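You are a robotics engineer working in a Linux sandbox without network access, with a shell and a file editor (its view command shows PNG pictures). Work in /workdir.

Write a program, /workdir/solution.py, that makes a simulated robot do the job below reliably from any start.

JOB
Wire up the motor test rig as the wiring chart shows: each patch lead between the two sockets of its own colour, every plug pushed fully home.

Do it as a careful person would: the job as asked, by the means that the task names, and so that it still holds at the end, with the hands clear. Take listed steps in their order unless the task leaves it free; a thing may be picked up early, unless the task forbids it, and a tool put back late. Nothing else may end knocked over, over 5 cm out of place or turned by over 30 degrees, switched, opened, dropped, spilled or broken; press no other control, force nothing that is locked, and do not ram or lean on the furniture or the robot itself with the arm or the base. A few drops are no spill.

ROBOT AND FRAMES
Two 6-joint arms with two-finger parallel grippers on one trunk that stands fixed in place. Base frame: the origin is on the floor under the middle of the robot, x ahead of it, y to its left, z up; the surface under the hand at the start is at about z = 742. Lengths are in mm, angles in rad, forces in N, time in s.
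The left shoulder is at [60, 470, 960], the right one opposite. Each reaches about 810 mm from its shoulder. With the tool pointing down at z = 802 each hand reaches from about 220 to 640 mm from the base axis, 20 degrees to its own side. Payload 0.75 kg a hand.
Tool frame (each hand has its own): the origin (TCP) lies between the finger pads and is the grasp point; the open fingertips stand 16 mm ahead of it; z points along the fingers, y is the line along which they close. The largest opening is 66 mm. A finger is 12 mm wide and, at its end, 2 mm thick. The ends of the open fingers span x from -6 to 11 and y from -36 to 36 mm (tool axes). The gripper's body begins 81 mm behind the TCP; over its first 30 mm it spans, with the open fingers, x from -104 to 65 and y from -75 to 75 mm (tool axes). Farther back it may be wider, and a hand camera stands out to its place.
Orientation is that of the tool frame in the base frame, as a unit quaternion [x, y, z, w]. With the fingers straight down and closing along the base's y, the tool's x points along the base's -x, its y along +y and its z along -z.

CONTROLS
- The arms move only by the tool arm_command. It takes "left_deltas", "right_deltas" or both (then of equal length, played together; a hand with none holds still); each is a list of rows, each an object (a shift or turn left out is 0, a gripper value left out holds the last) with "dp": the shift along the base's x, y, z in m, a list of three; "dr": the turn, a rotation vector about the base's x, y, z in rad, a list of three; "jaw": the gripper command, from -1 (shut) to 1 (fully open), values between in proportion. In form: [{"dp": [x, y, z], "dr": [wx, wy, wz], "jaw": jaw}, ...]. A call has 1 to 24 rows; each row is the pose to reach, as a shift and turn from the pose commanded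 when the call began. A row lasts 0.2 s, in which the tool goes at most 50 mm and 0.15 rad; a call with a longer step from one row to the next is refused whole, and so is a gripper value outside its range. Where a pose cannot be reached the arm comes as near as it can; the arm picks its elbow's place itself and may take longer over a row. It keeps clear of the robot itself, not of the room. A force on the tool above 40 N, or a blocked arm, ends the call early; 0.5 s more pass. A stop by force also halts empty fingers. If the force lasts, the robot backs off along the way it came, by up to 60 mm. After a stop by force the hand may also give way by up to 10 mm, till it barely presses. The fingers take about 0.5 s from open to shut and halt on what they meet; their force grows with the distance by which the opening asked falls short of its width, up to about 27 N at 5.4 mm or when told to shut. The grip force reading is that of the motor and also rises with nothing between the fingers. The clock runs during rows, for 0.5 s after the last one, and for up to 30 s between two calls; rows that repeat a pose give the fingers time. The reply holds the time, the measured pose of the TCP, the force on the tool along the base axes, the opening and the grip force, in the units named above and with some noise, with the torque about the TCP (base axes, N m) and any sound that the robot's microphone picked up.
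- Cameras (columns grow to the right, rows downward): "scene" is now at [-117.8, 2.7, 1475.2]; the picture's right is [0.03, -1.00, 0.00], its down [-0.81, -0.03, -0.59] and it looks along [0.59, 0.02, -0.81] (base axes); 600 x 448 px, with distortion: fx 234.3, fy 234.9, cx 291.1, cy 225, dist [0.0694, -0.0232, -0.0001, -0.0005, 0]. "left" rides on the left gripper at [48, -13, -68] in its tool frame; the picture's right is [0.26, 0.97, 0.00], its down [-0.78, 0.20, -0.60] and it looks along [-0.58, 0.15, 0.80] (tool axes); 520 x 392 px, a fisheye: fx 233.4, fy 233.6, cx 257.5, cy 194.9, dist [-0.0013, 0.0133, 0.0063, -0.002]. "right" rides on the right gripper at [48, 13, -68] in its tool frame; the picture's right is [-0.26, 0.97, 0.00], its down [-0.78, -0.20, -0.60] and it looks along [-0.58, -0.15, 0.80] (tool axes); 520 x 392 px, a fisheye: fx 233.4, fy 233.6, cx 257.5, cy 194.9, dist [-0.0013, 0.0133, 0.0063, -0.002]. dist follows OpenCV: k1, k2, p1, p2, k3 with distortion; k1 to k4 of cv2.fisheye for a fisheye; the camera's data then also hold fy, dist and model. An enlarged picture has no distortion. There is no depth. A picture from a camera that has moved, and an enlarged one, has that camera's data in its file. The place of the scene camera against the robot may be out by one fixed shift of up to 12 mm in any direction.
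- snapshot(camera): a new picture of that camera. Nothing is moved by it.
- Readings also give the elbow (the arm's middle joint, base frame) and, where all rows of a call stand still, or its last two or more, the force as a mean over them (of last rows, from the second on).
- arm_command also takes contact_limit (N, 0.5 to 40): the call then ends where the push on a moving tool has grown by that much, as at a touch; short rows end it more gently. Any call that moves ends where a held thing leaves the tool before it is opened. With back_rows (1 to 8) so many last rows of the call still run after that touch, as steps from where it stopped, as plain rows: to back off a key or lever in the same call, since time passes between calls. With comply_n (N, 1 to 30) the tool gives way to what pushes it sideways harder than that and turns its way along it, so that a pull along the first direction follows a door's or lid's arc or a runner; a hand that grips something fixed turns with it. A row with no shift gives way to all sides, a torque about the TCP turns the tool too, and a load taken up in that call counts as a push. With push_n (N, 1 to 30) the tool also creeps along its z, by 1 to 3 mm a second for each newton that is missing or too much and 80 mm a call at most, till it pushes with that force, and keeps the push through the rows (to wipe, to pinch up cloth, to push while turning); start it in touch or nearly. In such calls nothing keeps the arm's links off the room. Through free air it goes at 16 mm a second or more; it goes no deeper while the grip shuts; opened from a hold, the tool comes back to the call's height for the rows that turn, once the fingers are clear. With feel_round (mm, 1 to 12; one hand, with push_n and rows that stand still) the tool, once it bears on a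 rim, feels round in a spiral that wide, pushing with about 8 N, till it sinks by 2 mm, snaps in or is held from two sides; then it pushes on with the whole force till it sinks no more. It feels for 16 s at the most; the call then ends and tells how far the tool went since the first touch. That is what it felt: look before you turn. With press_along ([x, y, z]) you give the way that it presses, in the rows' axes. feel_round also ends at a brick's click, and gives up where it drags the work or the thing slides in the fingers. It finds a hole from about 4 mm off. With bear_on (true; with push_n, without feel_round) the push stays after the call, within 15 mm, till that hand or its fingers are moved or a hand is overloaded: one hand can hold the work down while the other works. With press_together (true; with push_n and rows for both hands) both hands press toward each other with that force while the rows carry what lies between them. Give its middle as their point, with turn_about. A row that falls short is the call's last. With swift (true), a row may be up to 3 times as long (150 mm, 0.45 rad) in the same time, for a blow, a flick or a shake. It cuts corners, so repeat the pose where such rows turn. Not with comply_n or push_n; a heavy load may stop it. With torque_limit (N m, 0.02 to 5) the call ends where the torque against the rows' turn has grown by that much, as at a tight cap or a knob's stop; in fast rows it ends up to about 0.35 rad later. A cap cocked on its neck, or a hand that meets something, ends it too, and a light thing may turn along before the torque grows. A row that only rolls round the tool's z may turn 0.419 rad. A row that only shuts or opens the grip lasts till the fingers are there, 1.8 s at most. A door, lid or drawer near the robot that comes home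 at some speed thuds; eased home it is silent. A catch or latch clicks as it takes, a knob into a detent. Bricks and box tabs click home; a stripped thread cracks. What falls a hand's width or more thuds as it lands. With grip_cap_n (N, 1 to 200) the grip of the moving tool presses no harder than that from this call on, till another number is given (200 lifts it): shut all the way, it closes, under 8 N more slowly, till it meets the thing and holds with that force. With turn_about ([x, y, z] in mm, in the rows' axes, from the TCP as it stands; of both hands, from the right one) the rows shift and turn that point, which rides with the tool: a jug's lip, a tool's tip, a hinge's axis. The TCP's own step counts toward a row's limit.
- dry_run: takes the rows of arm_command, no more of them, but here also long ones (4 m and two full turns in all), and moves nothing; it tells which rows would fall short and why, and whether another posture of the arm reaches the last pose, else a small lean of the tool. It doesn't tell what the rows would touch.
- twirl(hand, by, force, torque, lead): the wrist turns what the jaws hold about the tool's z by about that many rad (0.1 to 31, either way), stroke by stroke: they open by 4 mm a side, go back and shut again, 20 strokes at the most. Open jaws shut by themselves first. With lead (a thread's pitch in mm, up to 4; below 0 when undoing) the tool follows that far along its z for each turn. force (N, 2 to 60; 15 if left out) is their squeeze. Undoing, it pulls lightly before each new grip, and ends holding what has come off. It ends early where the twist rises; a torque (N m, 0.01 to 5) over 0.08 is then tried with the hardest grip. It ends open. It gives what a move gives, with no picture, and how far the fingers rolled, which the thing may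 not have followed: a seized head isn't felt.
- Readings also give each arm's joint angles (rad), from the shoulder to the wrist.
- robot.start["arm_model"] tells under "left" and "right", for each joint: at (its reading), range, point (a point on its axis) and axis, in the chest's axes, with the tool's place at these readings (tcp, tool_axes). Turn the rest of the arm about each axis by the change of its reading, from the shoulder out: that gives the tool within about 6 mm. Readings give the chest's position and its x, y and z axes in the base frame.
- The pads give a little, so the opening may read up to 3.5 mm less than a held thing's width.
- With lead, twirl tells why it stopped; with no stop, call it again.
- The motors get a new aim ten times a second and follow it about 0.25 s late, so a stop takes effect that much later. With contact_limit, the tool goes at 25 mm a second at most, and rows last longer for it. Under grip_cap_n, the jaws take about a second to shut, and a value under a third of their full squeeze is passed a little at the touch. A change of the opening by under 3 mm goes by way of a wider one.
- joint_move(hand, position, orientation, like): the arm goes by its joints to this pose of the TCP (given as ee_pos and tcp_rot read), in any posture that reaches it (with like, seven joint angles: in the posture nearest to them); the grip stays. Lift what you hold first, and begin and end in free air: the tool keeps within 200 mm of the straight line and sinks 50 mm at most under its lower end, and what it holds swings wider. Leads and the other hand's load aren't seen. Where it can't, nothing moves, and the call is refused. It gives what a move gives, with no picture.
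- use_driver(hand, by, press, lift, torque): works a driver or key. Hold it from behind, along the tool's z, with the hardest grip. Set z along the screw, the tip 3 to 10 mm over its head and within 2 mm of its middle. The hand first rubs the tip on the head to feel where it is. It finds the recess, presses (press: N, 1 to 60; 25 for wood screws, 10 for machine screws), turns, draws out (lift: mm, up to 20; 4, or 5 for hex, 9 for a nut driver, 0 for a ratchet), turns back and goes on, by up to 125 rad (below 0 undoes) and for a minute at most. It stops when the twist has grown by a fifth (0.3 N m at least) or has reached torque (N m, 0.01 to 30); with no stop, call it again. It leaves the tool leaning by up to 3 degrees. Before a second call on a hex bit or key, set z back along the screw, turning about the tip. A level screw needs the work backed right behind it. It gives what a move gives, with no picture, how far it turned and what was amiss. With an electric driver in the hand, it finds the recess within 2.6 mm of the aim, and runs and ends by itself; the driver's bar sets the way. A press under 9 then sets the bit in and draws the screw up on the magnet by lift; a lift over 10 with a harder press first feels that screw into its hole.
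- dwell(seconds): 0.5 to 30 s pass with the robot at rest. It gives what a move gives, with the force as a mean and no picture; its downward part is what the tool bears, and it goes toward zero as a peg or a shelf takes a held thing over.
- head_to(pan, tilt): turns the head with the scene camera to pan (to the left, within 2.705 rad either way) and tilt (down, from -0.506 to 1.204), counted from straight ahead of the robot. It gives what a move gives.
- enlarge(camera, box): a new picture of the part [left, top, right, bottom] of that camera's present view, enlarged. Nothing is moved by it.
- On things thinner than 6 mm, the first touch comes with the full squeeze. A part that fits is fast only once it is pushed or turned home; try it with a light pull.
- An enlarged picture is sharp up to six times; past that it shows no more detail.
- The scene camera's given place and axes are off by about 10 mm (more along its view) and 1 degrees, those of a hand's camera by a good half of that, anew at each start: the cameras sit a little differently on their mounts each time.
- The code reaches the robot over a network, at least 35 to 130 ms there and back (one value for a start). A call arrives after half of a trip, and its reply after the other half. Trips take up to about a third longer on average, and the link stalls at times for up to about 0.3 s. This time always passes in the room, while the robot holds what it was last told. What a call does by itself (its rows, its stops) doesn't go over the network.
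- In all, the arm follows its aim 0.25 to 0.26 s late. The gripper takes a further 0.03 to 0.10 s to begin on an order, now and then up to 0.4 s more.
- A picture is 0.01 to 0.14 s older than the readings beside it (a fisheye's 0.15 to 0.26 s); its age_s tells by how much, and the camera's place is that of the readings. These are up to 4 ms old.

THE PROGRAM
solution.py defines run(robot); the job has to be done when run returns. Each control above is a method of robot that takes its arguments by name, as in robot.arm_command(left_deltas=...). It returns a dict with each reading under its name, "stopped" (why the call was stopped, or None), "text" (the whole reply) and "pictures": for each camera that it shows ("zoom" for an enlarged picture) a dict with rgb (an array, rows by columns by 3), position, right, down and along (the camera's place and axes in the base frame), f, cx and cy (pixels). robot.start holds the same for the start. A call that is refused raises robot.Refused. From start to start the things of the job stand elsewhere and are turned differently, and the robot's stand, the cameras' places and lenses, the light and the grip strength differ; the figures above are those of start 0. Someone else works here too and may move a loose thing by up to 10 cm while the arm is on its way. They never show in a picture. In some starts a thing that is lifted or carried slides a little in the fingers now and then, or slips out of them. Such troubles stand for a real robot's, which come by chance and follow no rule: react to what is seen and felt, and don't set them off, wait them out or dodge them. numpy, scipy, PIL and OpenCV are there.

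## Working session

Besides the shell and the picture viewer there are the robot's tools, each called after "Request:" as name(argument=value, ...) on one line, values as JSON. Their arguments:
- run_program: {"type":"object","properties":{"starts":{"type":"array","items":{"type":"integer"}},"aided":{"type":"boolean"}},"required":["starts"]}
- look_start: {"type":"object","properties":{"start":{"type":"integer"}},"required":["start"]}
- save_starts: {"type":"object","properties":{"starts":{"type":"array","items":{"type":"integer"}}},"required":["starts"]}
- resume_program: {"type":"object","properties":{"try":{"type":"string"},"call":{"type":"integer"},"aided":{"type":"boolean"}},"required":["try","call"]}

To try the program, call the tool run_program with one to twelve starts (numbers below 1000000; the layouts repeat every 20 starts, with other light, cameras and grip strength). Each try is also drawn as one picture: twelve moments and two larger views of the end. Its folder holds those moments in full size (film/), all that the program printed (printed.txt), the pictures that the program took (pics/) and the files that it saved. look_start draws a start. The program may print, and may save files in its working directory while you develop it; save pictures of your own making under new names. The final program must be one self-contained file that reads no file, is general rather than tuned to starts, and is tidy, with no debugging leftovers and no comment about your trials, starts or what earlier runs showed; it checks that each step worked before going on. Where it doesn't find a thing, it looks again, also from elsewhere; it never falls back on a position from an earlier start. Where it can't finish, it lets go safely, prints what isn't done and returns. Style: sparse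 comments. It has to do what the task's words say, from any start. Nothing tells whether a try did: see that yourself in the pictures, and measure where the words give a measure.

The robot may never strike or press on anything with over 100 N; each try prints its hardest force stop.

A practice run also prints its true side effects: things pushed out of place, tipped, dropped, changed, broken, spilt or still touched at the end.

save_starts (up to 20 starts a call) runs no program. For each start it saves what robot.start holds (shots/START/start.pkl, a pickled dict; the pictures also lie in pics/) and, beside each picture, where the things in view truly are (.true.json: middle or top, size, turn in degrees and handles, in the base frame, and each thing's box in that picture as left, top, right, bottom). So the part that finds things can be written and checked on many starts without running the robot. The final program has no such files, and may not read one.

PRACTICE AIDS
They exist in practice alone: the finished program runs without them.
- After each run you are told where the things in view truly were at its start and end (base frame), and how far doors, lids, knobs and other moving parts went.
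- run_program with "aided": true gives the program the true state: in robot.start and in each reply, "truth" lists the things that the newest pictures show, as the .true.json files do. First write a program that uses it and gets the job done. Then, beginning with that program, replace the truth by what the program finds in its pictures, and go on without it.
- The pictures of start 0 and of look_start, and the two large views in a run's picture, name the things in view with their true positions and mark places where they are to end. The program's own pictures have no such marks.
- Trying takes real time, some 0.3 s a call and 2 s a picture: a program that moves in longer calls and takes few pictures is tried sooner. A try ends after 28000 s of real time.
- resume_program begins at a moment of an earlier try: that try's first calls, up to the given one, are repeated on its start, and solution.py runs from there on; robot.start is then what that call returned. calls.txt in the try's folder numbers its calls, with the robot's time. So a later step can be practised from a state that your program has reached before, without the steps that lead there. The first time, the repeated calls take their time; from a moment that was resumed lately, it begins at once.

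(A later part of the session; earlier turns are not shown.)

```bash
cd /workdir && cat dev/p3_plug.py dev/p4_hand.py
```

```text
from p2_arm import *
#--

# Points of a plug seen from above: along, across, whether they show its colour, weight.
PATTERN = np.array([(a, b, 1, 1) for a in (-11.5, -6, 0, 6, 11.5) for b in (-3.5, 0, 3.5)]
                   + [(a, b, 1, 1) for a in (-17, -23) for b in (-1.3, 1.3)] + [(-29, 0, 1, 2)]
                   + [(a, b, 0, 1.5) for a in (17.5, 22) for b in (-3, 0, 3)]
                   + [(a, b, 0, 0.5) for a in (-10, 0, 10) for b in (-8, 8)]
                   + [(a, b, 0, 0.5) for a in (-19, -25) for b in (-6.5, 6.5)], float)
Fit = namedtuple('Fit', 'pose share misfit')


def lying(x, y, yaw):
    return frame(rot(Z * yaw), (x, y, LYING_Z))


def heading(T):
    return np.arctan2(T[1, 0], T[0, 0])


def dragged(plug, grip, pull):
    """Where a plug comes to lie when a point of its cable is drawn along."""
    place = plug[:2, 3]
    length = np.linalg.norm(place - grip[:2])
    for head in np.linspace(grip, grip + pull, 6)[1:, :2]:
        way = unit(place - head)
        place = head + length * way
    return lying(*place, np.arctan2(way[1], way[0]))


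class TopView:
    """The table as seen from above at the height of lying plugs, a pixel to a millimetre."""

    def __init__(self, views, low, high):
        self.low = np.array(low, float)
        self.P = grid(np.r_[self.low, LYING_Z], X, np.arange(high[0] - low[0]), Y, np.arange(high[1] - low[1]))
        self.rgb, seen = mosaic(views, self.P)
        self.mat, self.views = mat_colour(self.rgb[seen]), views
        member = memberships(self.rgb, self.mat, COLOURS + ['mat'])
        bare = cv2.blur(member.pop('mat') * seen, (3, 3)) > 0.8
        table = cv2.morphologyEx(bare.astype(np.uint8), cv2.MORPH_CLOSE, np.ones((45, 45))) * seen
        self.table = table.astype(np.float32)
        self.member = {c: m * table for c, m in member.items()}
        self.solid = {c: cv2.morphologyEx(m, cv2.MORPH_OPEN, np.ones((2, 2))) for c, m in self.member.items()}
        self.solid['black'] = np.minimum(1.5 * cv2.dilate(self.solid['black'], np.ones((3, 3))), 1)
        beside = {c: cv2.dilate(cv2.erode(m, np.ones((2, 2))), np.ones((6, 6))) > 0.5 for c, m in self.member.items()}
        for c, lighter in SHADE_OF.items():
            self.solid[c] = self.solid[c] * ~np.any([beside[other] for other in lighter], 0)
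        self.leads = sum(self.solid.values())

    def best_view(self, point):
        return min(self.views, key=lambda v: np.abs(v.project(point) / v.rgb.shape[1::-1] - 0.5).max())

    def read(self, im, xy):
        uv = (xy - self.low)[..., ::-1].astype(np.float32)
        return cv2.remap(im, uv.reshape(len(uv), -1, 2), None, cv2.INTER_LINEAR).reshape(xy.shape[:-1])

    def plugs(self, colour, allowed=True, least=0.55):
        """Plugs of a colour as (score, pose), the best first."""
        member = cv2.morphologyEx(self.member[colour], cv2.MORPH_CLOSE, np.ones((3, 3)))
        core = cv2.blur(member, (7, 7)) * allowed
        spots = (core > 0.55) & (core >= cv2.dilate(core, np.ones((5, 5))) - 0.12)
        spots[::2, ::2] = spots[1::2, 1::2] = False
        places = self.P[spots][np.argsort(-core[spots])[:1200], :2]
        if not len(places):
            return []
        yaws = np.arange(0, 2 * np.pi, np.pi / 24)
        offsets = np.stack([PATTERN[:, :2] @ rot(Z * a)[:2, :2].T for a in yaws])
        sign = PATTERN[:, 3] * (2 * PATTERN[:, 2] - 1)
        score = self.read(member, places[:, None, None] + offsets) @ sign / sign[sign > 0].sum()
        found = []
        while score.max() > least and len(found) < 5:
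            i, j = np.unravel_index(np.argmax(score), score.shape)
            pose = lying(*places[i], yaws[j])
            found.append((score[i, j], pose))
            d = np.abs((places - places[i]) @ pose[:2, :2])
            score[(d[:, 0] < 24) & (d[:, 1] < 8)] = 0
        return found

    def covered(self, im, pose, along, across):
        """The mean of a map over a patch that is given in a lying pose's axes."""
        return self.read(im, apply(pose, grid(np.zeros(3), X, along, Y, across))[..., :2]).mean()

    def on_table(self, point, margin):
        """Whether the mat goes on for a margin on either side of a point."""
        return self.covered(self.table, lying(365, point[1], 0), np.arange(-40, 41, 10), [-margin, margin]) > 0.7

    def follow(self, colour, xy, yaw):
        """Follows a cable in steps of 4 mm, also under others. Returns lying poses that point the way that it goes on."""
        own, turns = np.minimum(1.4 * cv2.GaussianBlur(self.solid[colour], (0, 0), 1), 1), np.linspace(-0.9, 0.9, 13)
        paths, scores, best = np.array([[[*xy, yaw]]]), np.zeros(1), (0, [])
        while paths.shape[1] < CABLE / 4 + 20 and scores[0] > best[0] - 8:
            yaws = paths[:, -1, 2:] + turns
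            ends = paths[:, -1:, :2] + 4 * np.dstack([np.cos(yaws), np.sin(yaws)])
            fresh = (((ends[:, :, None] - paths[:, None, :-3, :2]) ** 2).sum(-1) > 64).all(-1)
            gain = np.maximum(self.read(own, ends) * fresh, 0.5 * self.read(self.leads, ends)) - 0.5 - 0.9 * np.abs(turns)
            steps, totals = np.dstack([ends, yaws]).reshape(-1, 3), (scores[:, None] + gain).ravel()
            order = np.argsort(-totals)
            kept = order[np.sort(np.unique(np.round(steps[order] / [3, 3, 0.35]) @ [1e6, 1e3, 1], return_index=True)[1])[:120]]
            paths, scores = np.concatenate([paths[kept // len(turns)], steps[kept, None]], 1), totals[kept]
            if scores[0] > best[0]:
                best = scores[0], paths[0, 1:]
        return [lying(*step) for step in best[1]]


CHAMFER = 0.35
RIMS = [(BARREL_END, BARREL_R - CHAMFER), (-BARREL_END, BARREL_R - CHAMFER), (-BARREL_END, TAIL_R[0]), (TAIL_END, TAIL_R[1]),
        (TAIL_END, 1.8), (TAIL_END - 8, 1.8), (PIN_END, 2), (BARREL_END, 2)]


def plug_bodies(pose):
    """The barrel, tail, cable stub and pin of a plug, each as the points of its two rims."""
    a = np.arange(0, 2 * np.pi, np.pi / 8)
    rims = [np.c_[np.full(len(a), s), r * np.cos(a), r * np.sin(a)] for s, r in RIMS]
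    return [apply(pose, np.r_[rims[i], rims[i + 1]]) for i in (0, 2, 4, 6)]


def outline(view, pose):
    """Points of a plug's coloured silhouette in its own frame, with their outward normals in the picture."""
    eye = apply(inverse(pose), view.T[:3, 3])
    angle = np.arctan2(eye[2], eye[1])
    round_ = angle + np.arange(0, 2 * np.pi, np.pi / 16)

    def points(s, r, a):
        return np.stack(np.broadcast_arrays(s, r * np.cos(a), r * np.sin(a)), -1)

    def shown(P):
        return view.project(apply(pose, P))
    rims = [points(s, r, round_) for s, r in RIMS]
    hulls = [view.project(body) for body in plug_bodies(pose)]
    P, along, part = [], [], []
    for i, count, swell in ((0, 8, CHAMFER), (2, 5, 0)):
        s, r = (np.linspace(RIMS[i], RIMS[i + 1], count + 2)[1:-1] + [0, swell]).T
        for side in (1, -1):
            P.append(points(s, r, angle + side * np.arccos(np.minimum(r / np.hypot(*eye[1:]), 1))))
            along.append(np.tile(X, (count, 1)))
            part += [i // 2] * count
    for i in (0, 1, 3):
        P.append(rims[i])
        along.append(np.cross(X, unit(rims[i] * [0, 1, 1])))
        part += [i // 2] * len(round_)
    P, along, part = np.concatenate(P), np.concatenate(along), np.array(part)
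    uv = shown(P)
    normal = unit(shown(P + 0.1 * along) - uv)[:, ::-1] * [1, -1]
    normal *= np.sign(((uv - np.array([h.mean(0) for h in hulls])[part]) * normal).sum(1))[:, None]
    scale = view.f[0] / np.linalg.norm(eye)
    depth = np.array([depth_in(uv + normal * 0.35 * scale, h) for h in hulls])
    keep = (depth.max(0) < 0) & (depth[part, np.arange(len(P))] < -0.25 * scale)
    return P[keep], normal[keep], scale


def fit_plug(view, colour, pose, spread, mat, covers=(), reaches=(3.5, 2, 1.2, 0.8)):
    """Fits a plug's silhouette. `spread` is the doubt of its pose in its own axes: three shifts, pitch and yaw.
    `covers` are bodies that hide it, or only blend with a black plug if marked as behind it.
    The share is that of the visible outline which lies on an edge of its colour."""
    def moved(y):
        x = y * spread
        return pose @ frame(rot([0, x[3], x[4]]), x[:3])
    y = np.zeros(5)
    for reach in reaches:
        P, normal, scale = outline(view, moved(y))
        uv = view.project(apply(moved(y), P))
        clear = np.ones(len(P), bool)
        for corners, behind in covers:
            if not behind or colour == 'black':
                clear &= depth_in(uv, view.project(corners)) < -0.6 * scale
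        P, normal, uv = P[clear], normal[clear], uv[clear]
        if len(P) < 10:
            return Fit(pose, 0, np.inf)
        step = max(0.1 * scale, 0.5)
        w, n = max(int(0.4 * scale / step), 2), int(reach * scale / step) + 2
        t = np.arange(-n - w, n + w + 1) * step
        rgb, ok = view.at(uv[:, None] + t[:, None] * normal[:, None])
        member = memberships(rgb, mat, [colour])[colour]
        value = np.dstack([rgb / mat, member])
        sums = np.cumsum(np.pad(value, ((0, 0), (1, 0), (0, 0))), 1) / w
        inner, outer = sums[:, w:-w - 1] - sums[:, :-2 * w - 1], sums[:, 2 * w + 1:] - sums[:, w + 1:-w]
        contrast = np.linalg.norm((inner - outer)[..., :3], axis=-1)
        edge = np.sqrt(contrast) * np.maximum(inner - outer, 0)[..., 3] * np.exp(-0.3 * (t[w:-w] / t[-w]) ** 2) * ok[:, w:-w]
        best = np.clip(edge.argmax(1), 1, 2 * n - 1)
        rows = np.arange(len(P))
        near = np.clip(best[:, None] + np.arange(-w // 2, w // 2 + 2), 0, 2 * n)
        weight = contrast[rows[:, None], near] ** 6 + 1e-12
        target = uv + normal * ((t[w:-w][near] * weight).sum(1) / weight.sum(1) + 0.25 * scale * (colour == 'black'))[:, None]
        good = edge[rows, best] > 0.12
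        if good.sum() < 8:
            return Fit(pose, 0, np.inf)
        noise = max(0.12 * scale, 0.4)

        def misfit(y):
            return ((view.project(apply(moved(y), P)) - target) * normal).sum(1)[good] / noise
        trust = np.ones(good.sum())
        for _ in range(5):
            e = misfit(y)
            J = np.stack([(misfit(y + 1e-3 * d) - e) / 1e-3 for d in np.eye(5)], 1)
            y = y - np.linalg.solve(0.25 * (J.T * trust) @ J + np.eye(5), 0.25 * (J.T * trust) @ e + y)
            trust = 1 / (1 + (misfit(y) / (1 + reach)) ** 2)
    e = misfit(y)
    return Fit(moved(y), (np.abs(e) < 3).sum() / len(P), (np.log1p(e * e).sum() + 2.5 * (len(P) - len(e))) / len(P))


def standing_out(view, socket):
    """How far the plug in a socket stands out, from the shading at its rims; None if they don't show."""
    outs, a = np.arange(-1.5, 12, 0.1), np.linspace(-0.7, 0.7, 9)
    arc, score = np.c_[0 * a, np.sin(a), np.cos(a)], 0
    for (s, r), shade, sign in ((RIMS[0], 0.2, 1), (RIMS[1], 1.4, -1), (RIMS[3], -0.4, -1)):
        P = socket + (s - BARREL_END - shade - outs)[:, None, None] * X + r * arc
        near, far = (np.log(view.sample(P + d * X)[0].mean(-1) + 15) for d in (-0.8, 0.8))
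        score += np.tanh(sign * np.median(near - far, 1) / 0.45)  # no single edge is enough: it may be a cable's
    return outs[score.argmax()] if score.max() > 1.1 else None


def overlaid(view, colour, pose, mat, covers):
    """The share of the barrel's visible side that other leads cover. Thin streaks are gloss."""
    eye = apply(inverse(pose), view.T[:3, 3])
    a = np.arctan2(eye[2], eye[1]) + np.linspace(-0.8, 0.8, 9)
    uv = view.project(apply(pose, np.arange(-13, 14, 0.5)[:, None, None] * X + BARREL_R * np.c_[0 * a, np.cos(a), np.sin(a)]))
    shown = np.all([depth_in(uv, view.project(corners)) < -4 for corners, _ in covers], 0)
    things = np.pad(strange(view.at(uv)[0], mat, colour) * shown, 1)
    return cv2.morphologyEx(things, cv2.MORPH_OPEN, np.ones((3, 3))).sum() / max(shown.sum(), 1)
from p3_plug import *
#--


def attitude(yaw, tilt):
    """Fingers down and leaning forward by `tilt` degrees."""
    return rot(Z * yaw) @ rot(-Y * np.radians(tilt)) @ np.diag([-1.0, 1, -1])


def enlarge(robot, camera, lens, pose, points, margin=0):
    lens.T = pose
    uv, size = lens.project(np.asarray(points, float)), np.array(lens.rgb.shape[1::-1])
    low, high = np.clip(uv.min(0) - margin, 0, size - 40), np.clip(uv.max(0) + margin, 40, size)
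    box = [int(v) for v in (*low, *np.maximum(high, low + 40))]
    return View(robot.enlarge(camera=camera, box=box)['pictures']['zoom'])


def steps_to(a, b):
    """Poses from one to another, no farther apart than a row may go."""
    d = difference(b, a)
    count = int(max(np.linalg.norm(d[:3]) / 48, np.linalg.norm(d[3:]) / 0.14)) + 1
    return [nudge(a, d * (i + 1) / count) for i in range(count)]


class Arm(Geometry):
    """Moves a hand to true poses, making up for the sag and the friction of its joints."""
    STIFFNESS = np.array([74, 230, 230, 40, 72, 14]) * 1000.0

    def __init__(self, robot, hand):
        super().__init__(robot.start, hand)
        self.robot, self.hand, self.side = robot, hand, 1 if hand == 'left' else -1
        self.lens = View(robot.start['pictures'][hand])
        self.snapped = False
        self.update(robot.start)
        self.start_afresh()

    def update(self, reply):
        self.read = read_pose(reply, self.hand)
        self.q = np.array(reply[self.hand + '_joint angles'])[self.JOINTS]
        self.gap = reply[self.hand + '_finger_gap']
        self.snapped |= 'snap' in str(reply.get('heard'))
        if reply.get('stopped'):
            log('STOP', reply['stopped'])  #dbg
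            self.start_afresh()
        self.force = np.array(reply.get(self.hand + '_mean force') or reply[self.hand + '_wrist_force'])  #dbg
        DBG['t'] = reply['clock']  #dbg

    def start_afresh(self):
        self.slack, self.load = np.zeros(6), np.zeros(6)
        self.aim = self.command(self.read)

    @property
    def pose(self):
        return self.true(self.read, self.q)

    def play(self, q):
        """Half the width of the band in which friction holds each joint."""
        _, axes, points = self.chain(q)
        return np.array([5, 2.5 - 0.023 * np.cross(axes[1], points[4] - points[1])[2], 6.3, 1.2, 1.4, 4]) / 1000

    def command(self, read, load=np.zeros(6)):
        """The command that holds the tool at this reading while it exerts a force and a torque."""
        q = self.angles(read)
        T, axes, points = self.chain(q)
        elbow, wrist, tool = (np.cross(axes, c - points)[:, 2] / 1e6 for c in (points[2], points[4], T[:3, 3]))
        sag = np.array([0, 75 * elbow[1] - 46 * wrist[1] + 46 * tool[1], 46 * wrist[2] + 2 * tool[2], 55 * tool[3], 62 * tool[4], 0])
        give = np.c_[np.cross(axes, T[:3, 3] - points), axes] @ load / self.STIFFNESS
        return nudge(read, difference(self.chain(q + sag + self.slack * self.play(q) + give)[0], T))

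    def line(self, a, b, speed, least):
        """Rows along a straight line. Where the wrist swings far, the hand turns as its joints would by themselves."""
        d, qa, qb = difference(b, a), self.angles(a), self.angles(b)

        def at(share):
            T = nudge(a, d * share)
            return frame(self.chain(qa + share * (qb - qa))[0][:3, :3], T[:3, 3]) if np.abs(qb - qa)[3:].max() > 0.7 else T
        turn = max(np.linalg.norm(difference(at(s + 0.125), at(s))[3:]) for s in np.arange(0, 1, 0.125)) * 8
        size = max(np.linalg.norm(d[:3]) / 34, turn / 0.1, least) / speed
        steps = np.r_[0.5, np.ones(int(size)), 0.5, 0.2] if size > 1 else np.ones(2)
        return [at(share) for share in np.cumsum(steps) / steps.sum()]

    def move(self, *goals, gap=None, speed=1.0, rest=1, touch=False, load=np.zeros(6)):
        """Goes through the goals, taking up a load on the way. Returns whether nothing stopped it or held it back."""
        path, aims = [self.read], []
        for goal in map(self.to_read, goals):
            path += self.line(path[-1], shifted(goal, intrusion(goal) * X), speed, np.abs(load - self.load)[:3].max() / 6)
        q = np.array([self.angles(T) for T in path])
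        for T, step, now in zip(path[1:], np.diff(q, axis=0), np.linspace(self.load, load, len(path))[1:]):
            self.slack = np.clip(self.slack + np.clip(step / 6e-4, -1, 1), -1, 1)
            aims += steps_to(aims[-1] if aims else self.aim, self.command(T, now))
        self.load = load
        aims += aims[-1:] * rest
        for first in range(0, len(aims), 24):
            rows = [dict(dp=list(d[:3] / 1000), dr=list(d[3:])) for d in (difference(a, self.aim) for a in aims[first:first + 24])]
            if gap is not None:
                rows[0]['jaw'] = gap / 33 - 1
            reply = self.robot.arm_command(**{self.hand + '_deltas': rows})
            self.aim = aims[first + len(rows) - 1]
            self.update(reply)
            note('move', hand=self.hand, goal=path[-1], read=self.read, q=self.q, slack=self.slack, rows=rows, reply=reply)  #dbg
            if 'out of reach' in reply['text']:
                log('SHORT', self.read[:3, 3])  #dbg
                self.start_afresh()
                if "robot's body" in reply['text']:
                    self.update(self.robot.arm_command(**{self.hand + '_deltas': [dict(dp=[0.015, 0, 0])]}))
                    self.start_afresh()
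                return False
            if reply['stopped']:
                return False
        there = np.linalg.norm(difference(path[-1], self.read)[:3]) < 9
        if not there: log('HELD BACK', difference(path[-1], self.read)[:3], touch)  #dbg
        if not touch and (there or self.gap > 14):
            if np.linalg.norm(difference(path[-1], path[0])[:3]) < 45:
                self.slack = np.clip(self.slack + (q[-1] - self.angles(self.read)) / self.play(q[-1]), -1, 1)
            self.aim = self.command(self.read)
        return there

    def settle(self, goal, tolerance):
        """Corrects until the fingertips are within a tolerance of the goal's, for each of the tool's axes.
        Returns whether the way was free."""
        for _ in range(3):
            miss = apply(inverse(goal) @ self.pose, 14 * Z) - 14 * Z
            log('  settle', miss)  #dbg
            if (np.abs(miss) < tolerance).all():
                break
            if not self.move(goal):
                return False
        return True

    def unwind(self):
        """Turns the wrist back if it has flipped over."""
        q = self.angles(self.read)
        if np.abs(q - self.q).max() > 1:
            log('UNWIND', self.q)  #dbg
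            with suppress(self.robot.Refused):
                self.update(self.robot.joint_move(hand=self.hand, position=list(self.read[:3, 3]), like=list(np.insert(q, 2, 0)),
                                                  orientation=list(Rot.from_matrix(self.read[:3, :3]).as_quat())))
            self.start_afresh()

    def grip(self, gap):
        self.update(self.robot.arm_command(**{self.hand + '_deltas': [dict(jaw=gap / 33 - 1)]}))

    def snapshot(self):
        return self.place(View(self.robot.snapshot(camera=self.hand)['pictures'][self.hand]), self.q)

    def zoom(self, points, margin=0):
        eye = self.pose @ nudge(self.mount, self.x[21:])
        return self.place(enlarge(self.robot, self.hand, self.lens, eye, points, margin), self.q)

    def fingers(self, view, length=30):
        """Each finger's corners, and whether it is the one on the far side from the camera."""
        return [(apply(view.tool, finger(self.gap, side, length)), side == self.side) for side in (1, -1)]

    def see_tips(self, view, reach):
        rays = [find_fingertip(view, view.tool, self.gap, side, reach) for side in (1, -1)]
        if any(ray is None for ray in rays):
            return False
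        self.tips = list(zip(rays, fingertips(self.gap)))
        self.learn()
        return True
```

```bash
cd /workdir && cat dev/p5_bench.py
```

```text
from p4_hand import *
#--


def hand_points(gap):
    """Points on the outside of the fingers and the gripper's body, in the tool frame."""
    fingers = [finger(gap, side, length)[4:] - np.outer([0, 0, 1, 1], 0.14 * length * X)
               for length in np.r_[0:45:3, 45:97:8] for side in (1, -1)]
    return np.concatenate(fingers + [list(product(np.linspace(-104, 65, 7), np.linspace(-75, 75, 5), (-81, -111)))])


def sockets_of(colour):
    return [k for k, (c, _) in enumerate(SOCKETS) if c == colour]


class Bench:
    """What is known of the rig and the leads."""

    def __init__(self, robot):
        self.robot, self.lens = robot, View(robot.start['pictures']['scene'])
        self.filled, self.pushed = set(), set()  # sockets with a plug; those where it was pushed home
        self.stands = defaultdict(list)  # for each socket: how far its plug has seemed to stand out
        self.missed = []  # colour and place of each plug that wasn't taken up

    def scene_views(self):
        views = [enlarge(self.robot, 'scene', self.lens, self.eye, [[x, y + d, z] for x, z in ((230, TABLE), (580, 820)) for d in (-200, 200)])
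                 for y in self.middle + np.array([330, 0, -330])]
        for v in views:
            v.T = self.eye
        return views

    def survey(self):
        for pan, tilt in ((0, 0.92), (0.2, 0.8), (-0.2, 0.8), (0, 1.05)):
            self.robot.head_to(pan=pan, tilt=tilt)
            self.eye, self.middle = View(self.robot.snapshot(camera='scene')['pictures']['scene']).told, 0
            rig = find_rig(self.scene_views())
            if rig:
                self.S, self.eye = rig
                self.face, self.middle = self.S[0, 0], self.S[:, 1].mean()
                log('rig', self.S[0])  #dbg
                return True
        return False

    def empty(self, colour):
        return [k for k in sockets_of(colour) if k not in self.filled]

    def anchors(self, colour):
        """Where this lead's cable leaves its seated plugs."""
        return [self.S[k] + (TAIL_END - BARREL_END) * X for k in sockets_of(colour) if k in self.filled]

    def look(self):
        self.top = TopView(self.scene_views(), (200, self.middle - 520), (640, self.middle + 520))
        for k in range(len(SOCKETS)):
            self.check_socket(k)
        self.loose = {colour: self.find_plugs(colour, self.top) for colour in COLOURS}
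        log('stands', ' '.join('%d:%.1f' % (k, s[-1]) for k, s in self.stands.items() if s), 'proud', self.proud())  #dbg
        note('look', views=self.top.views, loose=self.loose, S=self.S, home=set(self.filled), stands=dict(self.stands))  #dbg

    def check_socket(self, k):
        socket, view = self.S[k], self.top.best_view(self.S[k])
        disc = socket + [(DISC_R + 1.5) * rot(X * a)[:, 1] for a in np.arange(0, 6.3, 0.4)]
        fit = min((fit_plug(view, SOCKETS[k][0], frame(p=socket - (BARREL_END + out) * X), [3, 0.5, 0.05, 0.002, 0.02], self.top.mat,
                            [(disc, False)], (2, 1.2, 0.8)) for out in (0, 4, 8)), key=lambda f: f.misfit)
        if fit.share > 0.55:
            if k not in self.filled: log('FOUND IN', k, fit.share)  #dbg
            self.filled.add(k)
            out = standing_out(view, socket)
            if out is not None:
                self.stands[k].append(out)
        elif fit.share < 0.3 and k in self.filled and find_socket(view, socket, 2) is not None:
            log('CAME OUT', k, fit.share)  #dbg
            self.note_empty(k)

    def note_push(self, k):
        self.pushed.add(k)
        self.stands[k] = []

    def note_empty(self, k):
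        self.filled.remove(k)
        self.pushed.discard(k)
        self.stands[k] = []

    def proud(self, limit=1):
        """The filled sockets whose plugs may stand out by more than the limit, or have crept out by half of it."""
        bias = np.median([0, 0, 0] + [stands[-1] for stands in self.stands.values() if stands])

        def out(stands):
            return stands and max(stands[-1] - min(bias, 0.7), 1.8 * (stands[-1] - np.median(stands[:3]))) > limit
        return [k for k in sorted(self.filled) if k not in self.pushed or out(self.stands[k])]

    def misses(self, colour, plug):
        return sum(c == colour and np.linalg.norm(place - plug[:3, 3]) < 12 for c, place in self.missed)

    def find_plugs(self, colour, top):
        wanted, found = len(self.empty(colour)), []
        free = (top.P[..., 0] < self.face - 4) | (np.abs(top.P[..., 1] - self.middle) > 335)
        for score, pose in top.plugs(colour, free) if wanted else []:
            fit = fit_plug(top.best_view(pose[:3, 3]), colour, pose, [3, 2, 0.3, 0.02, 0.15], top.mat)
            if score + fit.share > 1.3:
                found.append((score + fit.share - 0.15 * self.misses(colour, fit.pose), fit.pose))
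        found.sort(key=lambda f: -f[0])
        if len(found) < wanted or wanted and found[wanted - 1][0] < 1.7: log('look', colour, wanted, np.array([f[0] for f in found]))  #dbg
        return [pose for _, pose in found[:wanted]]

    def clear(self, tool, gap, margin, own=None):
        """Whether the hand keeps off the rig, what stands on it and the seated plugs."""
        P = apply(tool, hand_points(gap))
        height = np.interp(P[:, 0] - self.face, [-margin - 0.01, -margin, 25, 100, 110], [-99, 76, 95, 95, 400])
        height += 45 * (P[:, 0] > self.face + 55) * (np.abs(P[:, 1] - self.S[-4:, 1].mean()) < 45)
        hit = (np.abs(P[:, 1] - self.middle) < 330) & (P[:, 2] < TABLE + height)
        for k in self.filled - {own}:
            d = P - self.S[k]
            hit |= (d[:, 0] > -43) & (np.hypot(d[:, 1], np.maximum(d[:, 2], 0)) < BARREL_R + 1.5) & (d[:, 2] > -12)
        x, y, z = apply(inverse(tool), (self.S[list(self.filled), None] - np.outer([5, 25, 45], X)).reshape(-1, 3)).T
        return not (hit.any() or ((x > -114) & (x < 75) & (np.abs(y) < 85) & (z < -60)).any())

    def clutter(self, colour, plug):
        """How much of each other colour lies where the fingers would close on a plug."""
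        return {c: 8 * self.top.covered(m, plug, np.arange(-12, 11, 2), np.arange(-12, 13)) for c, m in self.top.solid.items() if c != colour}

    def cable(self, colour, plug):
        return self.top.follow(colour, apply(plug, TAIL_END * X)[:2], heading(plug) + np.pi)

    def across(self, colour, plug, steps):
        """For each colour, at how many of the first steps of a loose plug's cable it shows on top."""
        path = np.array([[T[:2, 3] for T in [plug] + self.cable(colour, plug)[:steps]]])
        return {c: (self.top.read(m, path) > 0.6).sum() for c, m in self.top.solid.items()}

    def overhung(self, colour, plug):
        """Whether a lead that is plugged in hangs over a loose plug or shuts it in."""
        across = self.across(colour, plug, 20)
        return sum(share + across[c] for c, share in self.clutter(colour, plug).items() if self.anchors(c)) > 0.3

    def drapes(self, plug):
        """For each lead, how surely it will hang over this place once both its plugs are in."""
        a, b = self.S[[sockets_of(c) for c in COLOURS], 1].T
        width = (a - b) / 2 * (1 - (max(self.face - plug[0, 3], 0) / 180) ** 2)
        return dict(zip(COLOURS, sigmoid((width + 24 - np.abs(plug[1, 3] - (a + b) / 2)) / 6)))

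    def crowding(self, colour, plug):
        """How unfit a place is for leaving a plug."""
        leads, own = (self.top.covered(m, plug, np.arange(-36, 37, 3), np.arange(-20, 21, 2)) for m in (self.top.leads, self.top.solid[colour]))
        hung = max(share for c, share in self.drapes(plug).items() if c != colour)
        return (12 * (leads - own) + 1.5 * hung + max(plug[0, 3] - self.face + 160, 0) / 40 + max(315 - plug[0, 3], 0) / 20
                + 1.2 * (1 - plug[0, 0]) + abs(plug[1, 3] - self.S[self.empty(colour), 1].mean()) / 300)

    def order(self, late):
        """The leads still to do, in the order in which they get least in each other's way."""
        todo = [c for c in COLOURS if self.empty(c)]
        before = np.zeros((len(todo), len(todo)))
        for i, a in enumerate(todo):
            crowds, under = [self.clutter(a, p) for p in self.loose[a]], [self.across(a, p, 42) for p in self.loose[a]]
            for j, b in enumerate(todo):
                if a != b:
                    covers = sum(self.drapes(p)[a] * max(p[0, 3] - self.face + 190, 0) / 120 for p in self.loose[b])
                    before[i, j] = (covers + sum(2 * crowd[b] for crowd in crowds) + min(sum(n[b] for n in under), 1.5)
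                                    + 4 * (a in late) + 2 * (len(self.empty(a)) > len(self.empty(b))) + 0.01 * (j < i))
        best = {(): (0, [])}
        for size in range(1, len(todo) + 1):
            for group in combinations(range(len(todo)), size):
                rests = [(i, tuple(j for j in group if j != i)) for i in group]
                best[group] = min((before[i, list(rest)].sum() + best[rest][0], [i] + best[rest][1]) for i, rest in rests)
        return [todo[i] for i in best[tuple(range(len(todo)))][1]]

    def trace(self, colour):
        """Follows a lead toward a loose end from its seated plug, or else from where it shows best.
        Returns points of it with their distance from that end."""
        for tail in self.anchors(colour):
            ray = tail - self.eye[:3, 3]
            path = self.top.follow(colour, (tail + ray * (LYING_Z - tail[2]) / ray[2])[:2], np.pi)
            return [(pose, min(CABLE + 30, 4 * len(path)) - 4 * n) for n, pose in enumerate(path)]
        core = cv2.blur(self.top.solid[colour], (3, 3)) * (self.top.P[..., 0] < self.face - 10)
        start = self.top.P.reshape(-1, 3)[core.argmax(), :2]
        path = max((self.top.follow(colour, start, yaw) for yaw in np.arange(0, 6.3, 0.8)), key=len)
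        return [(pose, 4 * (len(path) - n)) for n, pose in enumerate(path)]

    def guess_plug(self, colour):
        """Where a loose plug that doesn't show may lie: beyond the last that is seen of its cable."""
        for pose, length in self.trace(colour)[-1:]:
            return pose @ frame(p=(length - TAIL_END) * X)
        return lying(self.face - 120, self.S[sockets_of(colour), 1].mean(), 0)

    def handholds(self, colour, plug):
        """Points by which a loose plug's cable can be taken, as (cost, pose, distance from the plug)."""
        points = [(pose, 4 * n) for n, pose in enumerate(self.cable(colour, plug), 1)] if self.loose[colour] else self.trace(colour)
        own, others = self.top.solid[colour], self.top.leads - self.top.solid[colour]
        hanging = [pose[:3, 3] for pose, _ in self.trace(colour)[:28]] if self.anchors(colour) else []
        for pose, length in points[::2]:
            if 12 < length < 180 and self.top.covered(own, pose, np.arange(-8, 9, 2), np.arange(-1, 2)) > 0.45:
                near, far = (self.top.covered(self.top.leads, pose, np.arange(-n, n + 1, 2), np.r_[-n:-3, 4:n + 1]) for n in (11, 22))
                caught = self.top.covered(others, pose, np.arange(-9, 10), np.arange(-8, 9))
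                aloft = any(np.linalg.norm(pose[:3, 3] - point) < 9 for point in hanging)
                yield 15 * (near + far) + 30 * caught + 3 * aloft + abs(length - 90) / 100 + 1.5 * self.misses(colour, pose), pose, length

    def pulls(self, colour, plug):
        """Ways to draw a plug into the open by its cable, as (cost, grip, pull, where the plug comes to lie)."""
        others = sum(m * (1 if self.empty(c) else 5) for c, m in self.top.solid.items() if c != colour)
        for cost, pose, length in self.handholds(colour, plug):
            grip = pose[:3, 3]
            for far, angle in product((40, 70, 100, 130), np.arange(0, 2 * np.pi, np.pi / 8)):
                path = lying(*grip[:2], angle)
                end, toward = apply(path, far * X), path[:3, 0] @ unit(plug[:3, 3] - grip)
                slack = all(np.linalg.norm(end - a) < CABLE - length - 25 for a in self.anchors(colour))
                if slack and 225 < end[0] < self.face - 60 and toward < 0.1 and self.top.on_table(end, 30):
                    rest = dragged(plug, grip, end - grip)
                    swept = self.top.covered(others, path, np.arange(0, far + 10, 2), np.arange(-14, 15, 2)) * far / 4
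                    yield cost + swept + 1 + toward + self.crowding(colour, rest), pose, end - grip, rest
```

```bash
cd /workdir && sed -n 1,290p dev/p6_job.py
```

```text
from p5_bench import *
#--

OPEN, LET_GO = 21.0, 17.0
CARRY_Z = TABLE + 83
PIN = PIN_END - BARREL_END
TILTS = {30: 0, 22: 0.3, 38: 0.4, 15: 0.6, 45: 1, 8: 1.2}  # leans of the hand, with their costs
# Where the pin is aimed against the middle of a socket, and how the aim is varied after a miss: outward and upward.
AIM, SEARCH = (-0.3, 0.7), np.array([(0, 0), (0, 0), (-0.3, -1.3), (-1, 0.5), (1, -0.4), (0.7, 1.1), (1.7, -1.1), (-1.6, -0.7)])
Way = namedtuple('Way', 'cost arm tilt plug k')


def box_round(pose, low, high):
    return apply(pose, list(product(*zip(low, high))))


def grasp_pose(plug, tilt):
    """The tool's pose with the fingertips on both sides of a plug's barrel, as low as its underside.
    Upright fingers take it farther back, to stay clear of the panel."""
    R, back = attitude(heading(plug), tilt), 5.5 + max(20 - tilt, 0) / 4
    return frame(R, plug[:3, 3] - back * rot(Z * heading(plug))[:, 0] - BARREL_R * Z - R @ [6, 0, 16])


def backed(tool, distance):
    return tool @ frame(p=-distance * Z)


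def raised(tool, height):
    return shifted(tool, max(height - tool[2, 3], 0) * Z)


def holds_plug(arm):
    return 8.5 < arm.gap < 11.5


class Job:
    def __init__(self, robot):
        self.arms = [Arm(robot, 'left'), Arm(robot, 'right')]
        self.bench = Bench(robot)
        self.fails, self.stuck, self.moves, self.pushes, self.hauls = (Counter() for _ in range(5))

    def park(self):
        for arm in self.arms:
            rest = frame(attitude(0, 30), (330, 480 * arm.side, 950))
            for _ in range(3):
                if np.linalg.norm(difference(arm.pose, rest)[:3]) < 40:
                    break
                arm.move(*[raised(arm.pose, 860)] * int(arm.pose[2, 3] < 850), rest, gap=OPEN, rest=0)
                arm.unwind()

    def see_sockets(self, arm, view, reach):
        S, hidden = self.bench.S, [corners for corners, _ in arm.fingers(view, 48)]
        found = {k: find_socket(view, S[k], reach, hidden) for k in range(len(S)) if unit(S[k] - view.T[:3, 3])[0] > 0.55}
        return {k: p for k, p in found.items() if p is not None}

    def calibrate(self, arm):
        """Learns where the hand's camera sits, then how the arm's readings depart from the sockets that it sees."""
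        side, S, face = arm.side, self.bench.S, self.bench.face
        for y in (260, 200, 140, 80, 320):
            arm.move(frame(attitude(0, 6), (340, y * side, 880)), gap=OPEN)
            view = arm.zoom(apply(arm.pose, fingertips(OPEN)), 55)
            arm.mat = mat_colour(view.rgb)
            note('tips', view=view, hand=arm.hand, gap=arm.gap)  #dbg
            if arm.see_tips(view, 14) and arm.see_tips(arm.place(view, arm.q), 2):
                break
        log(arm.hand, 'mount', arm.x[21:24], y)  #dbg
        end = S[0 if side > 0 else -1, 1] * side
        stations = [(-100, min(end - 50, 250), 870, -0.2, 45), (-130, 50, 860, 0.3, 45), (-70, 20, 840, -0.3, 38),
                    (-60, end / 2, 840, -0.35, 35), (-60, end - 30, 840, 0.3, 30)]
        views = []
        for x, y, z, yaw, most in stations:
            poses = [frame(attitude(yaw * side, tilt), (face + x, y * side, z)) for tilt in range(most, 5, -4)]
            arm.move(poses[np.argmin([arm.strain(pose) + 0.3 * i for i, pose in enumerate(poses)])], gap=66, rest=3)
            view = arm.snapshot()
            found = match_row([view], arm.mat, face, view.T[1, 3], 260, 4, 4) if len(arm.postures) < 2 else self.see_sockets(arm, view, 8)
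            log(arm.hand, 'station', len(found), np.mean([found[k] - S[k] for k in found], 0) if found else '', arm.q)  #dbg
            note('station', view=view, hand=arm.hand)  #dbg
            arm.saw(view, found.values(), S[list(found)])
            arm.learn()
            views.append(view)
        arm.postures, arm.sights = [], []
        for view in views:
            found = self.see_sockets(arm, arm.place(view, view.q), 3)
            arm.saw(view, found.values(), S[list(found)])
        arm.learn()
        e = np.linalg.norm(arm.fit.fun[:-27].reshape(-1, 3), axis=1); x = arm.x  #dbg
        log(arm.hand, len(e), 'res %.1f %.1f' % (np.median(e), e.max()), 'b', x[:3], 'dq', np.degrees(x[3:9]), 'fl', np.degrees(x[10:14]), 'm', x[21:24], np.degrees(x[24:]))  #dbg
        self.park()
        return bool(arm.tips) and len(arm.postures) > 2

    def reach_cost(self, arm, plug, tilt):
        tool = grasp_pose(plug, tilt)
        cost = TILTS[tilt] + max(arm.strain(tool), arm.strain(backed(tool, 50)))
        free = cost < np.inf and self.bench.clear(tool, OPEN, 6) and not intrusion(arm.to_read(backed(tool, 15), 1))
        return cost if free else np.inf

    def takes(self, plug):
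        """The arms and leans that reach something lying at this pose, with their costs."""
        options = [(self.reach_cost(arm, plug, tilt), arm, tilt) for arm in self.arms for tilt in TILTS]
        return sorted((o for o in options if o[0] < np.inf), key=lambda o: o[0])

    def seat_cost(self, arm, k, tool, spare=False):
        leeway, margin = (0, 3.5) if spare else (0.05, 1)
        cost = max(arm.strain(tool, leeway), arm.strain(shifted(tool, -48 * X), leeway))
        return cost if cost < np.inf and self.bench.clear(tool, LET_GO, margin, k) else np.inf

    def seat_pose(self, arm, k, held, spare=False):
        """The cheapest turn of a held plug about its pin that lets the arm seat it, as (cost, the plug's pose)."""
        seats = {roll: frame(rot(-X * np.radians(roll) * arm.side), self.bench.S[k] - BARREL_END * X) for roll in (0, 8, -8, 15, -15, 22)}
        return min(((abs(roll) / 16 + self.seat_cost(arm, k, seat @ inverse(held), spare), seat) for roll, seat in seats.items()),
                   key=lambda o: o[0])

    def ways(self, colour, plug, k):
        """Ways to take a plug to a socket, the cheapest first. Those that need a stop on the table cost 10 more."""
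        return sorted((Way(cost + min(self.seat_pose(arm, k, inverse(grasp_pose(plug, tilt)) @ plug, True)[0], 10), arm, tilt, plug, k)
                       for cost, arm, tilt in self.takes(plug)), key=lambda w: w.cost)

    def best_way(self, colour):
        bench, options = self.bench, []
        for plug, k in product(bench.loose[colour], bench.empty(colour)):
            socket, misses = bench.S[k], bench.misses(colour, plug)
            cost = 2 * sum(bench.clutter(colour, plug).values()) + 1.5 * misses + np.linalg.norm(socket - plug[:3, 3]) / 400
            for other in (p[:3, 3] for p in bench.loose[colour] if p is not plug):
                # Better not to pass over the lead's other plug, to twist the lead or to drag that plug along.
                cost += 0.7 * ((socket[1] - plug[1, 3]) * (other[1] - plug[1, 3]) > 0)
                cost += 0.5 * ((k == sockets_of(colour)[0]) != (plug[1, 3] > other[1]))
                cost += max(np.linalg.norm(socket - other) - 0.8 * CABLE, 0) / 60
            options += [w._replace(cost=w.cost + cost + misses % 2 * (w.tilt > 20)) for w in self.ways(colour, plug, k)]
        return min(options, key=lambda w: w.cost, default=None)

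    def locate(self, arm, view, colour, plug):
        """Finds a plug in a hand picture; it may lie raised on other leads."""
        fits, ray = [], self.bench.eye[:3, 3] - plug[:3, 3]
        for height in (0, 8, 16, 26):
            fits.append(fit_plug(view, colour, shifted(plug, ray * height / ray[2]), [4, 4, 2, 0.15 if height else 0.04, 0.08],
                                 arm.mat, arm.fingers(view), (5, 3, 1.5, 0.8)))
            if fits[-1].share > 0.8:
                break
        pose, share, _ = min(fits, key=lambda f: f.misfit)
        ray, height = view.T[:3, 3] - pose[:3, 3], pose[2, 3] - LYING_Z
        log('hover', colour, 'share %.2f' % share, 'h %.1f' % height, 'shift', pose[:3, 3] - plug[:3, 3], np.degrees(rotvec(pose[:3, :3] @ plug[:3, :3].T)), 'q', arm.q)  #dbg
        note('hover', view=view, hand=arm.hand, colour=colour, plug=plug, seen=pose, gap=arm.gap)  #dbg
        if share < 0.5:
            return None
        return lying(*(pose[:3, 3] - ray * height / ray[2])[:2], heading(pose)) if height < 3.5 else pose

    def aim_fingers(self, view, colour, plug, mat):
        """Where the fingers have the most room, as (what is still in their way, shift along the plug, room left and right)."""
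        along, across = np.arange(-17, 14), np.arange(-15, 15.1, 0.5)
        uv = view.project(apply(plug, grid(-3 * Z, X, along, Y, across)))
        things = strange(view.at(uv)[0], mat, colour, depth_in(uv, view.project(np.concatenate(plug_bodies(plug)))) > -0.008 * view.f[0])
        options = []
        for shift, left, right in product((0, -2.5, -5), (5, 3, 1.5), (5, 3, 1.5)):
            patch = things[np.abs(along - shift + 2) < 9][:, (across < BARREL_R + left + 2) & (across > -BARREL_R - right - 2)]
            options.append((patch.sum() / 2 - shift + 6 / left + 6 / right, shift, left, right))
        log('  room', np.array(min(options)))  #dbg
        return min(options)

    def hover(self, arm, grasp):
        above = backed(grasp, 50)
        return arm.move(raised(above, 850), above, gap=OPEN, rest=2)

    def descend(self, arm, grasp, gap, tolerance):
        if not (arm.move(backed(grasp, 15), gap=gap) and arm.settle(backed(grasp, 15), [2.5, tolerance, 4])):
            return False
        down = arm.move(backed(grasp, 3), shifted(grasp, -2 * Z), speed=0.3, touch=True)
        high = arm.pose[2, 3] - grasp[2, 3]
        if down and high > 1.5:
            arm.move(shifted(grasp, -(2 + high) * Z), speed=0.3, touch=True)
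        log('down miss', arm.pose[:3, 3] - grasp[:3, 3], 'tip z %.1f' % (apply(arm.pose, [6, 0, 16])[2] - TABLE), arm.force)  #dbg
        return down and arm.move(arm.pose, touch=True, rest=0)

    def let_go(self, arm, gap):
        arm.grip(gap)
        arm.move(backed(arm.pose, 45), rest=0)

    def release(self, arm):
        """Lowers a held plug to the table, and lets go."""
        if holds_plug(arm):
            arm.move(shifted(arm.pose, (TABLE + 1 - apply(arm.pose, [6, 0, 16])[2]) * Z), speed=0.4, touch=True)
        self.let_go(arm, OPEN)

    def pick(self, arm, colour, plug, tilt):
        """Takes hold of a loose plug. Returns its pose in the tool frame, or None."""
        if not self.hover(arm, grasp_pose(plug, tilt)):
            return None
        view = arm.zoom(np.r_[box_round(plug, (-50, -25, 0), (35, 25, 15)), apply(arm.pose, fingertips(OPEN))], 15)
        arm.mat = mat_colour(view.rgb)
        plug = self.locate(arm, view, colour, plug)
        if plug is None:
            return None
        blocked, shift, left, right = self.aim_fingers(view, colour, plug, arm.mat)
        if blocked > 45 and self.fails[colour] < 7:
            log('covered')  #dbg
            self.stuck[colour] += 1
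            return None
        gap, grasp = 2 * BARREL_R + left + right, grasp_pose(plug @ frame(p=(shift, (left - right) / 2, 0)), tilt)
        if self.bench.clear(grasp, gap, 2) and self.descend(arm, grasp, gap, 0.6 + 0.3 * min(left, right)):
            arm.grip(0)
            log('shut', arm.gap, arm.pose[:3, 3] - grasp[:3, 3], arm.force)  #dbg
            held = inverse(frame(grasp[:3, :3], [*arm.pose[:2, 3], grasp[2, 3]])) @ plug
            held[1, 3] = 0
            held = self.draw_out(arm, colour, held) if holds_plug(arm) else None
            if held is not None:
                return held
        self.let_go(arm, gap)
        return None

    def draw_out(self, arm, colour, held):
        """Draws the held plug out from under other leads. Returns how it lies in the fingers; None if a lead came along."""
        out = shifted(arm.pose, 28 * unit(arm.pose[:3, 0] * [1, 1, 0]) + 4 * Z)
        out[0, 3] = min(out[0, 3], self.bench.face - 85)
        if not (arm.move(out, rest=0, touch=True) and holds_plug(arm)):
            return None
        view, held = self.in_hand(arm, colour, held)
        share = overlaid(view, colour, view.tool @ held, arm.mat, arm.fingers(view))
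        log('overlaid %.2f' % share)  #dbg
        if share > 0.07 and self.fails[colour] < 9:
            log('trapped')  #dbg
            self.stuck[colour] += 1
            return None
        return held

    def carry(self, arm, goal):
        return arm.move(raised(arm.pose, CARRY_Z), raised(goal, CARRY_Z), goal, rest=2) and holds_plug(arm)

    def in_hand(self, arm, colour, held, also=np.zeros((0, 3))):
        """Takes a picture of the held plug and of other points. Returns it, and how the plug lies in the fingers."""
        view = arm.zoom(np.r_[box_round(arm.pose @ held, (-34, -7, -7), (30, 7, 7)), also], 8)
        fits, mat = [], arm.mat * (0.55 if colour == 'white' else 1)
        for x, z, pitch in ((0, 0, 0), (5, 0, 0), (-5, 0, 0), (0, 0, 0.2), (0, 0, -0.2), (0, -4, 0), (0, 4, 0), (0, 0, 0.4), (0, 0, -0.4), (-10, 0, 0)):
            guess = view.tool @ held @ frame(rot(Y * pitch), (x, 0, z))
            fits.append(fit_plug(view, colour, guess, [2.5, 0.3, 1.5, 0.08, 0.008], mat, arm.fingers(view)))
            if fits[-1].share > 0.85:
                break
        pose, share, _ = min(fits, key=lambda f: f.misfit)
        seen = inverse(view.tool) @ pose
        log('held' if len(also) else 'drawn', 'share %.2f' % share, (inverse(held) @ seen)[:3, 3], np.degrees(rotvec((inverse(held) @ seen)[:3, :3])), 'q', arm.q)  #dbg
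        note('held' if len(also) else 'drawn', view=view, hand=arm.hand, colour=colour, held=held, seen=pose, gap=arm.gap, mat=arm.mat)  #dbg
        return view, seen if share > 0.5 else held

    def push_home(self, arm, home, tip):
        """Pushes harder as long as the pin goes on into the socket, till it snaps home. Returns its depth."""
        def depth():
            return PIN + (apply(arm.pose, tip) - apply(home, tip))[0]

        def press(force, beyond, rest):
            goal = shifted(home, max(min(depth() + beyond - PIN, 0), depth() - PIN) * X)
            free = arm.move(goal, load=force * np.r_[X, np.cross(home[:3, :3] @ tip, X)], touch=True, rest=rest)
            log('  press', force, '0', PIN * X + apply(arm.pose, tip) - apply(home, tip), np.degrees(difference(arm.pose, home)[3:]), arm.force, 'SNAP' * arm.snapped)  #dbg
            return free
        arm.snapped = False
        for force, least in ((11, min(depth() + 2.5, 7)), (16, 8), (21, 8), (26, 8)):
            if not (press(force, 2, 3) and least < depth() < PIN + 2.5 and holds_plug(arm)) or arm.snapped:
                break
        press(2, 0, 1)
        return depth()

    def enter(self, arm, home, tip):
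        """Brings the pin to the mouth of the socket, slowly enough for the joints to follow evenly."""
        def at(depth):
            return shifted(home, (depth - PIN) * X)
        if not (arm.move(at(-26), at(-12), speed=0.25) and arm.move(at(-4.5), speed=0.2)):
            return False
        log('entry', apply(arm.pose, tip) - apply(at(0), tip))  #dbg
        return arm.move(at(-1.5), at(3), speed=0.3, touch=True)

    def plug_in(self, arm, k, held):
        """Carries the held plug to its socket and pushes it in. Returns whether it is in."""
        bench, colour, socket = self.bench, SOCKETS[k][0], self.bench.S[k]
        for attempt, change in enumerate(SEARCH):
            cost, seat = self.seat_pose(arm, k, held)
            if cost == np.inf:
                log('no seat')  #dbg
                return False
            # Stand back and a little aside, so that the camera sees both the plug and the socket.
            look = shifted(seat, -48 * X) @ inverse(held) @ frame(p=0.9 * (arm.mount[1, 3] + arm.x[22]) * Y)
            if not (arm.move(look, rest=2) and holds_plug(arm) if attempt else self.carry(arm, look)):
                log('lost', arm.gap)  #dbg
                return False
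            before = held
            view, held = self.in_hand(arm, colour, held, box_round(frame(p=socket), (0, -14, -14), (0, 14, 14)))
            found = find_socket(view, bench.S[k], 6, [corners for corners, _ in arm.fingers(view, 48)] + plug_bodies(view.tool @ held), 0.62)
            log('socket', None if found is None else found - bench.S[k], np.array(DBG['sock']))  #dbg
            note('socket', found=found, socket=bench.S[k])  #dbg
            if found is not None:
                socket = found
                arm.saw(view, [found], [bench.S[k]])
            if np.linalg.norm(difference(held, before)[3:]) > 0.15 or self.seat_cost(arm, k, seat @ inverse(held)) == np.inf:
                continue
```

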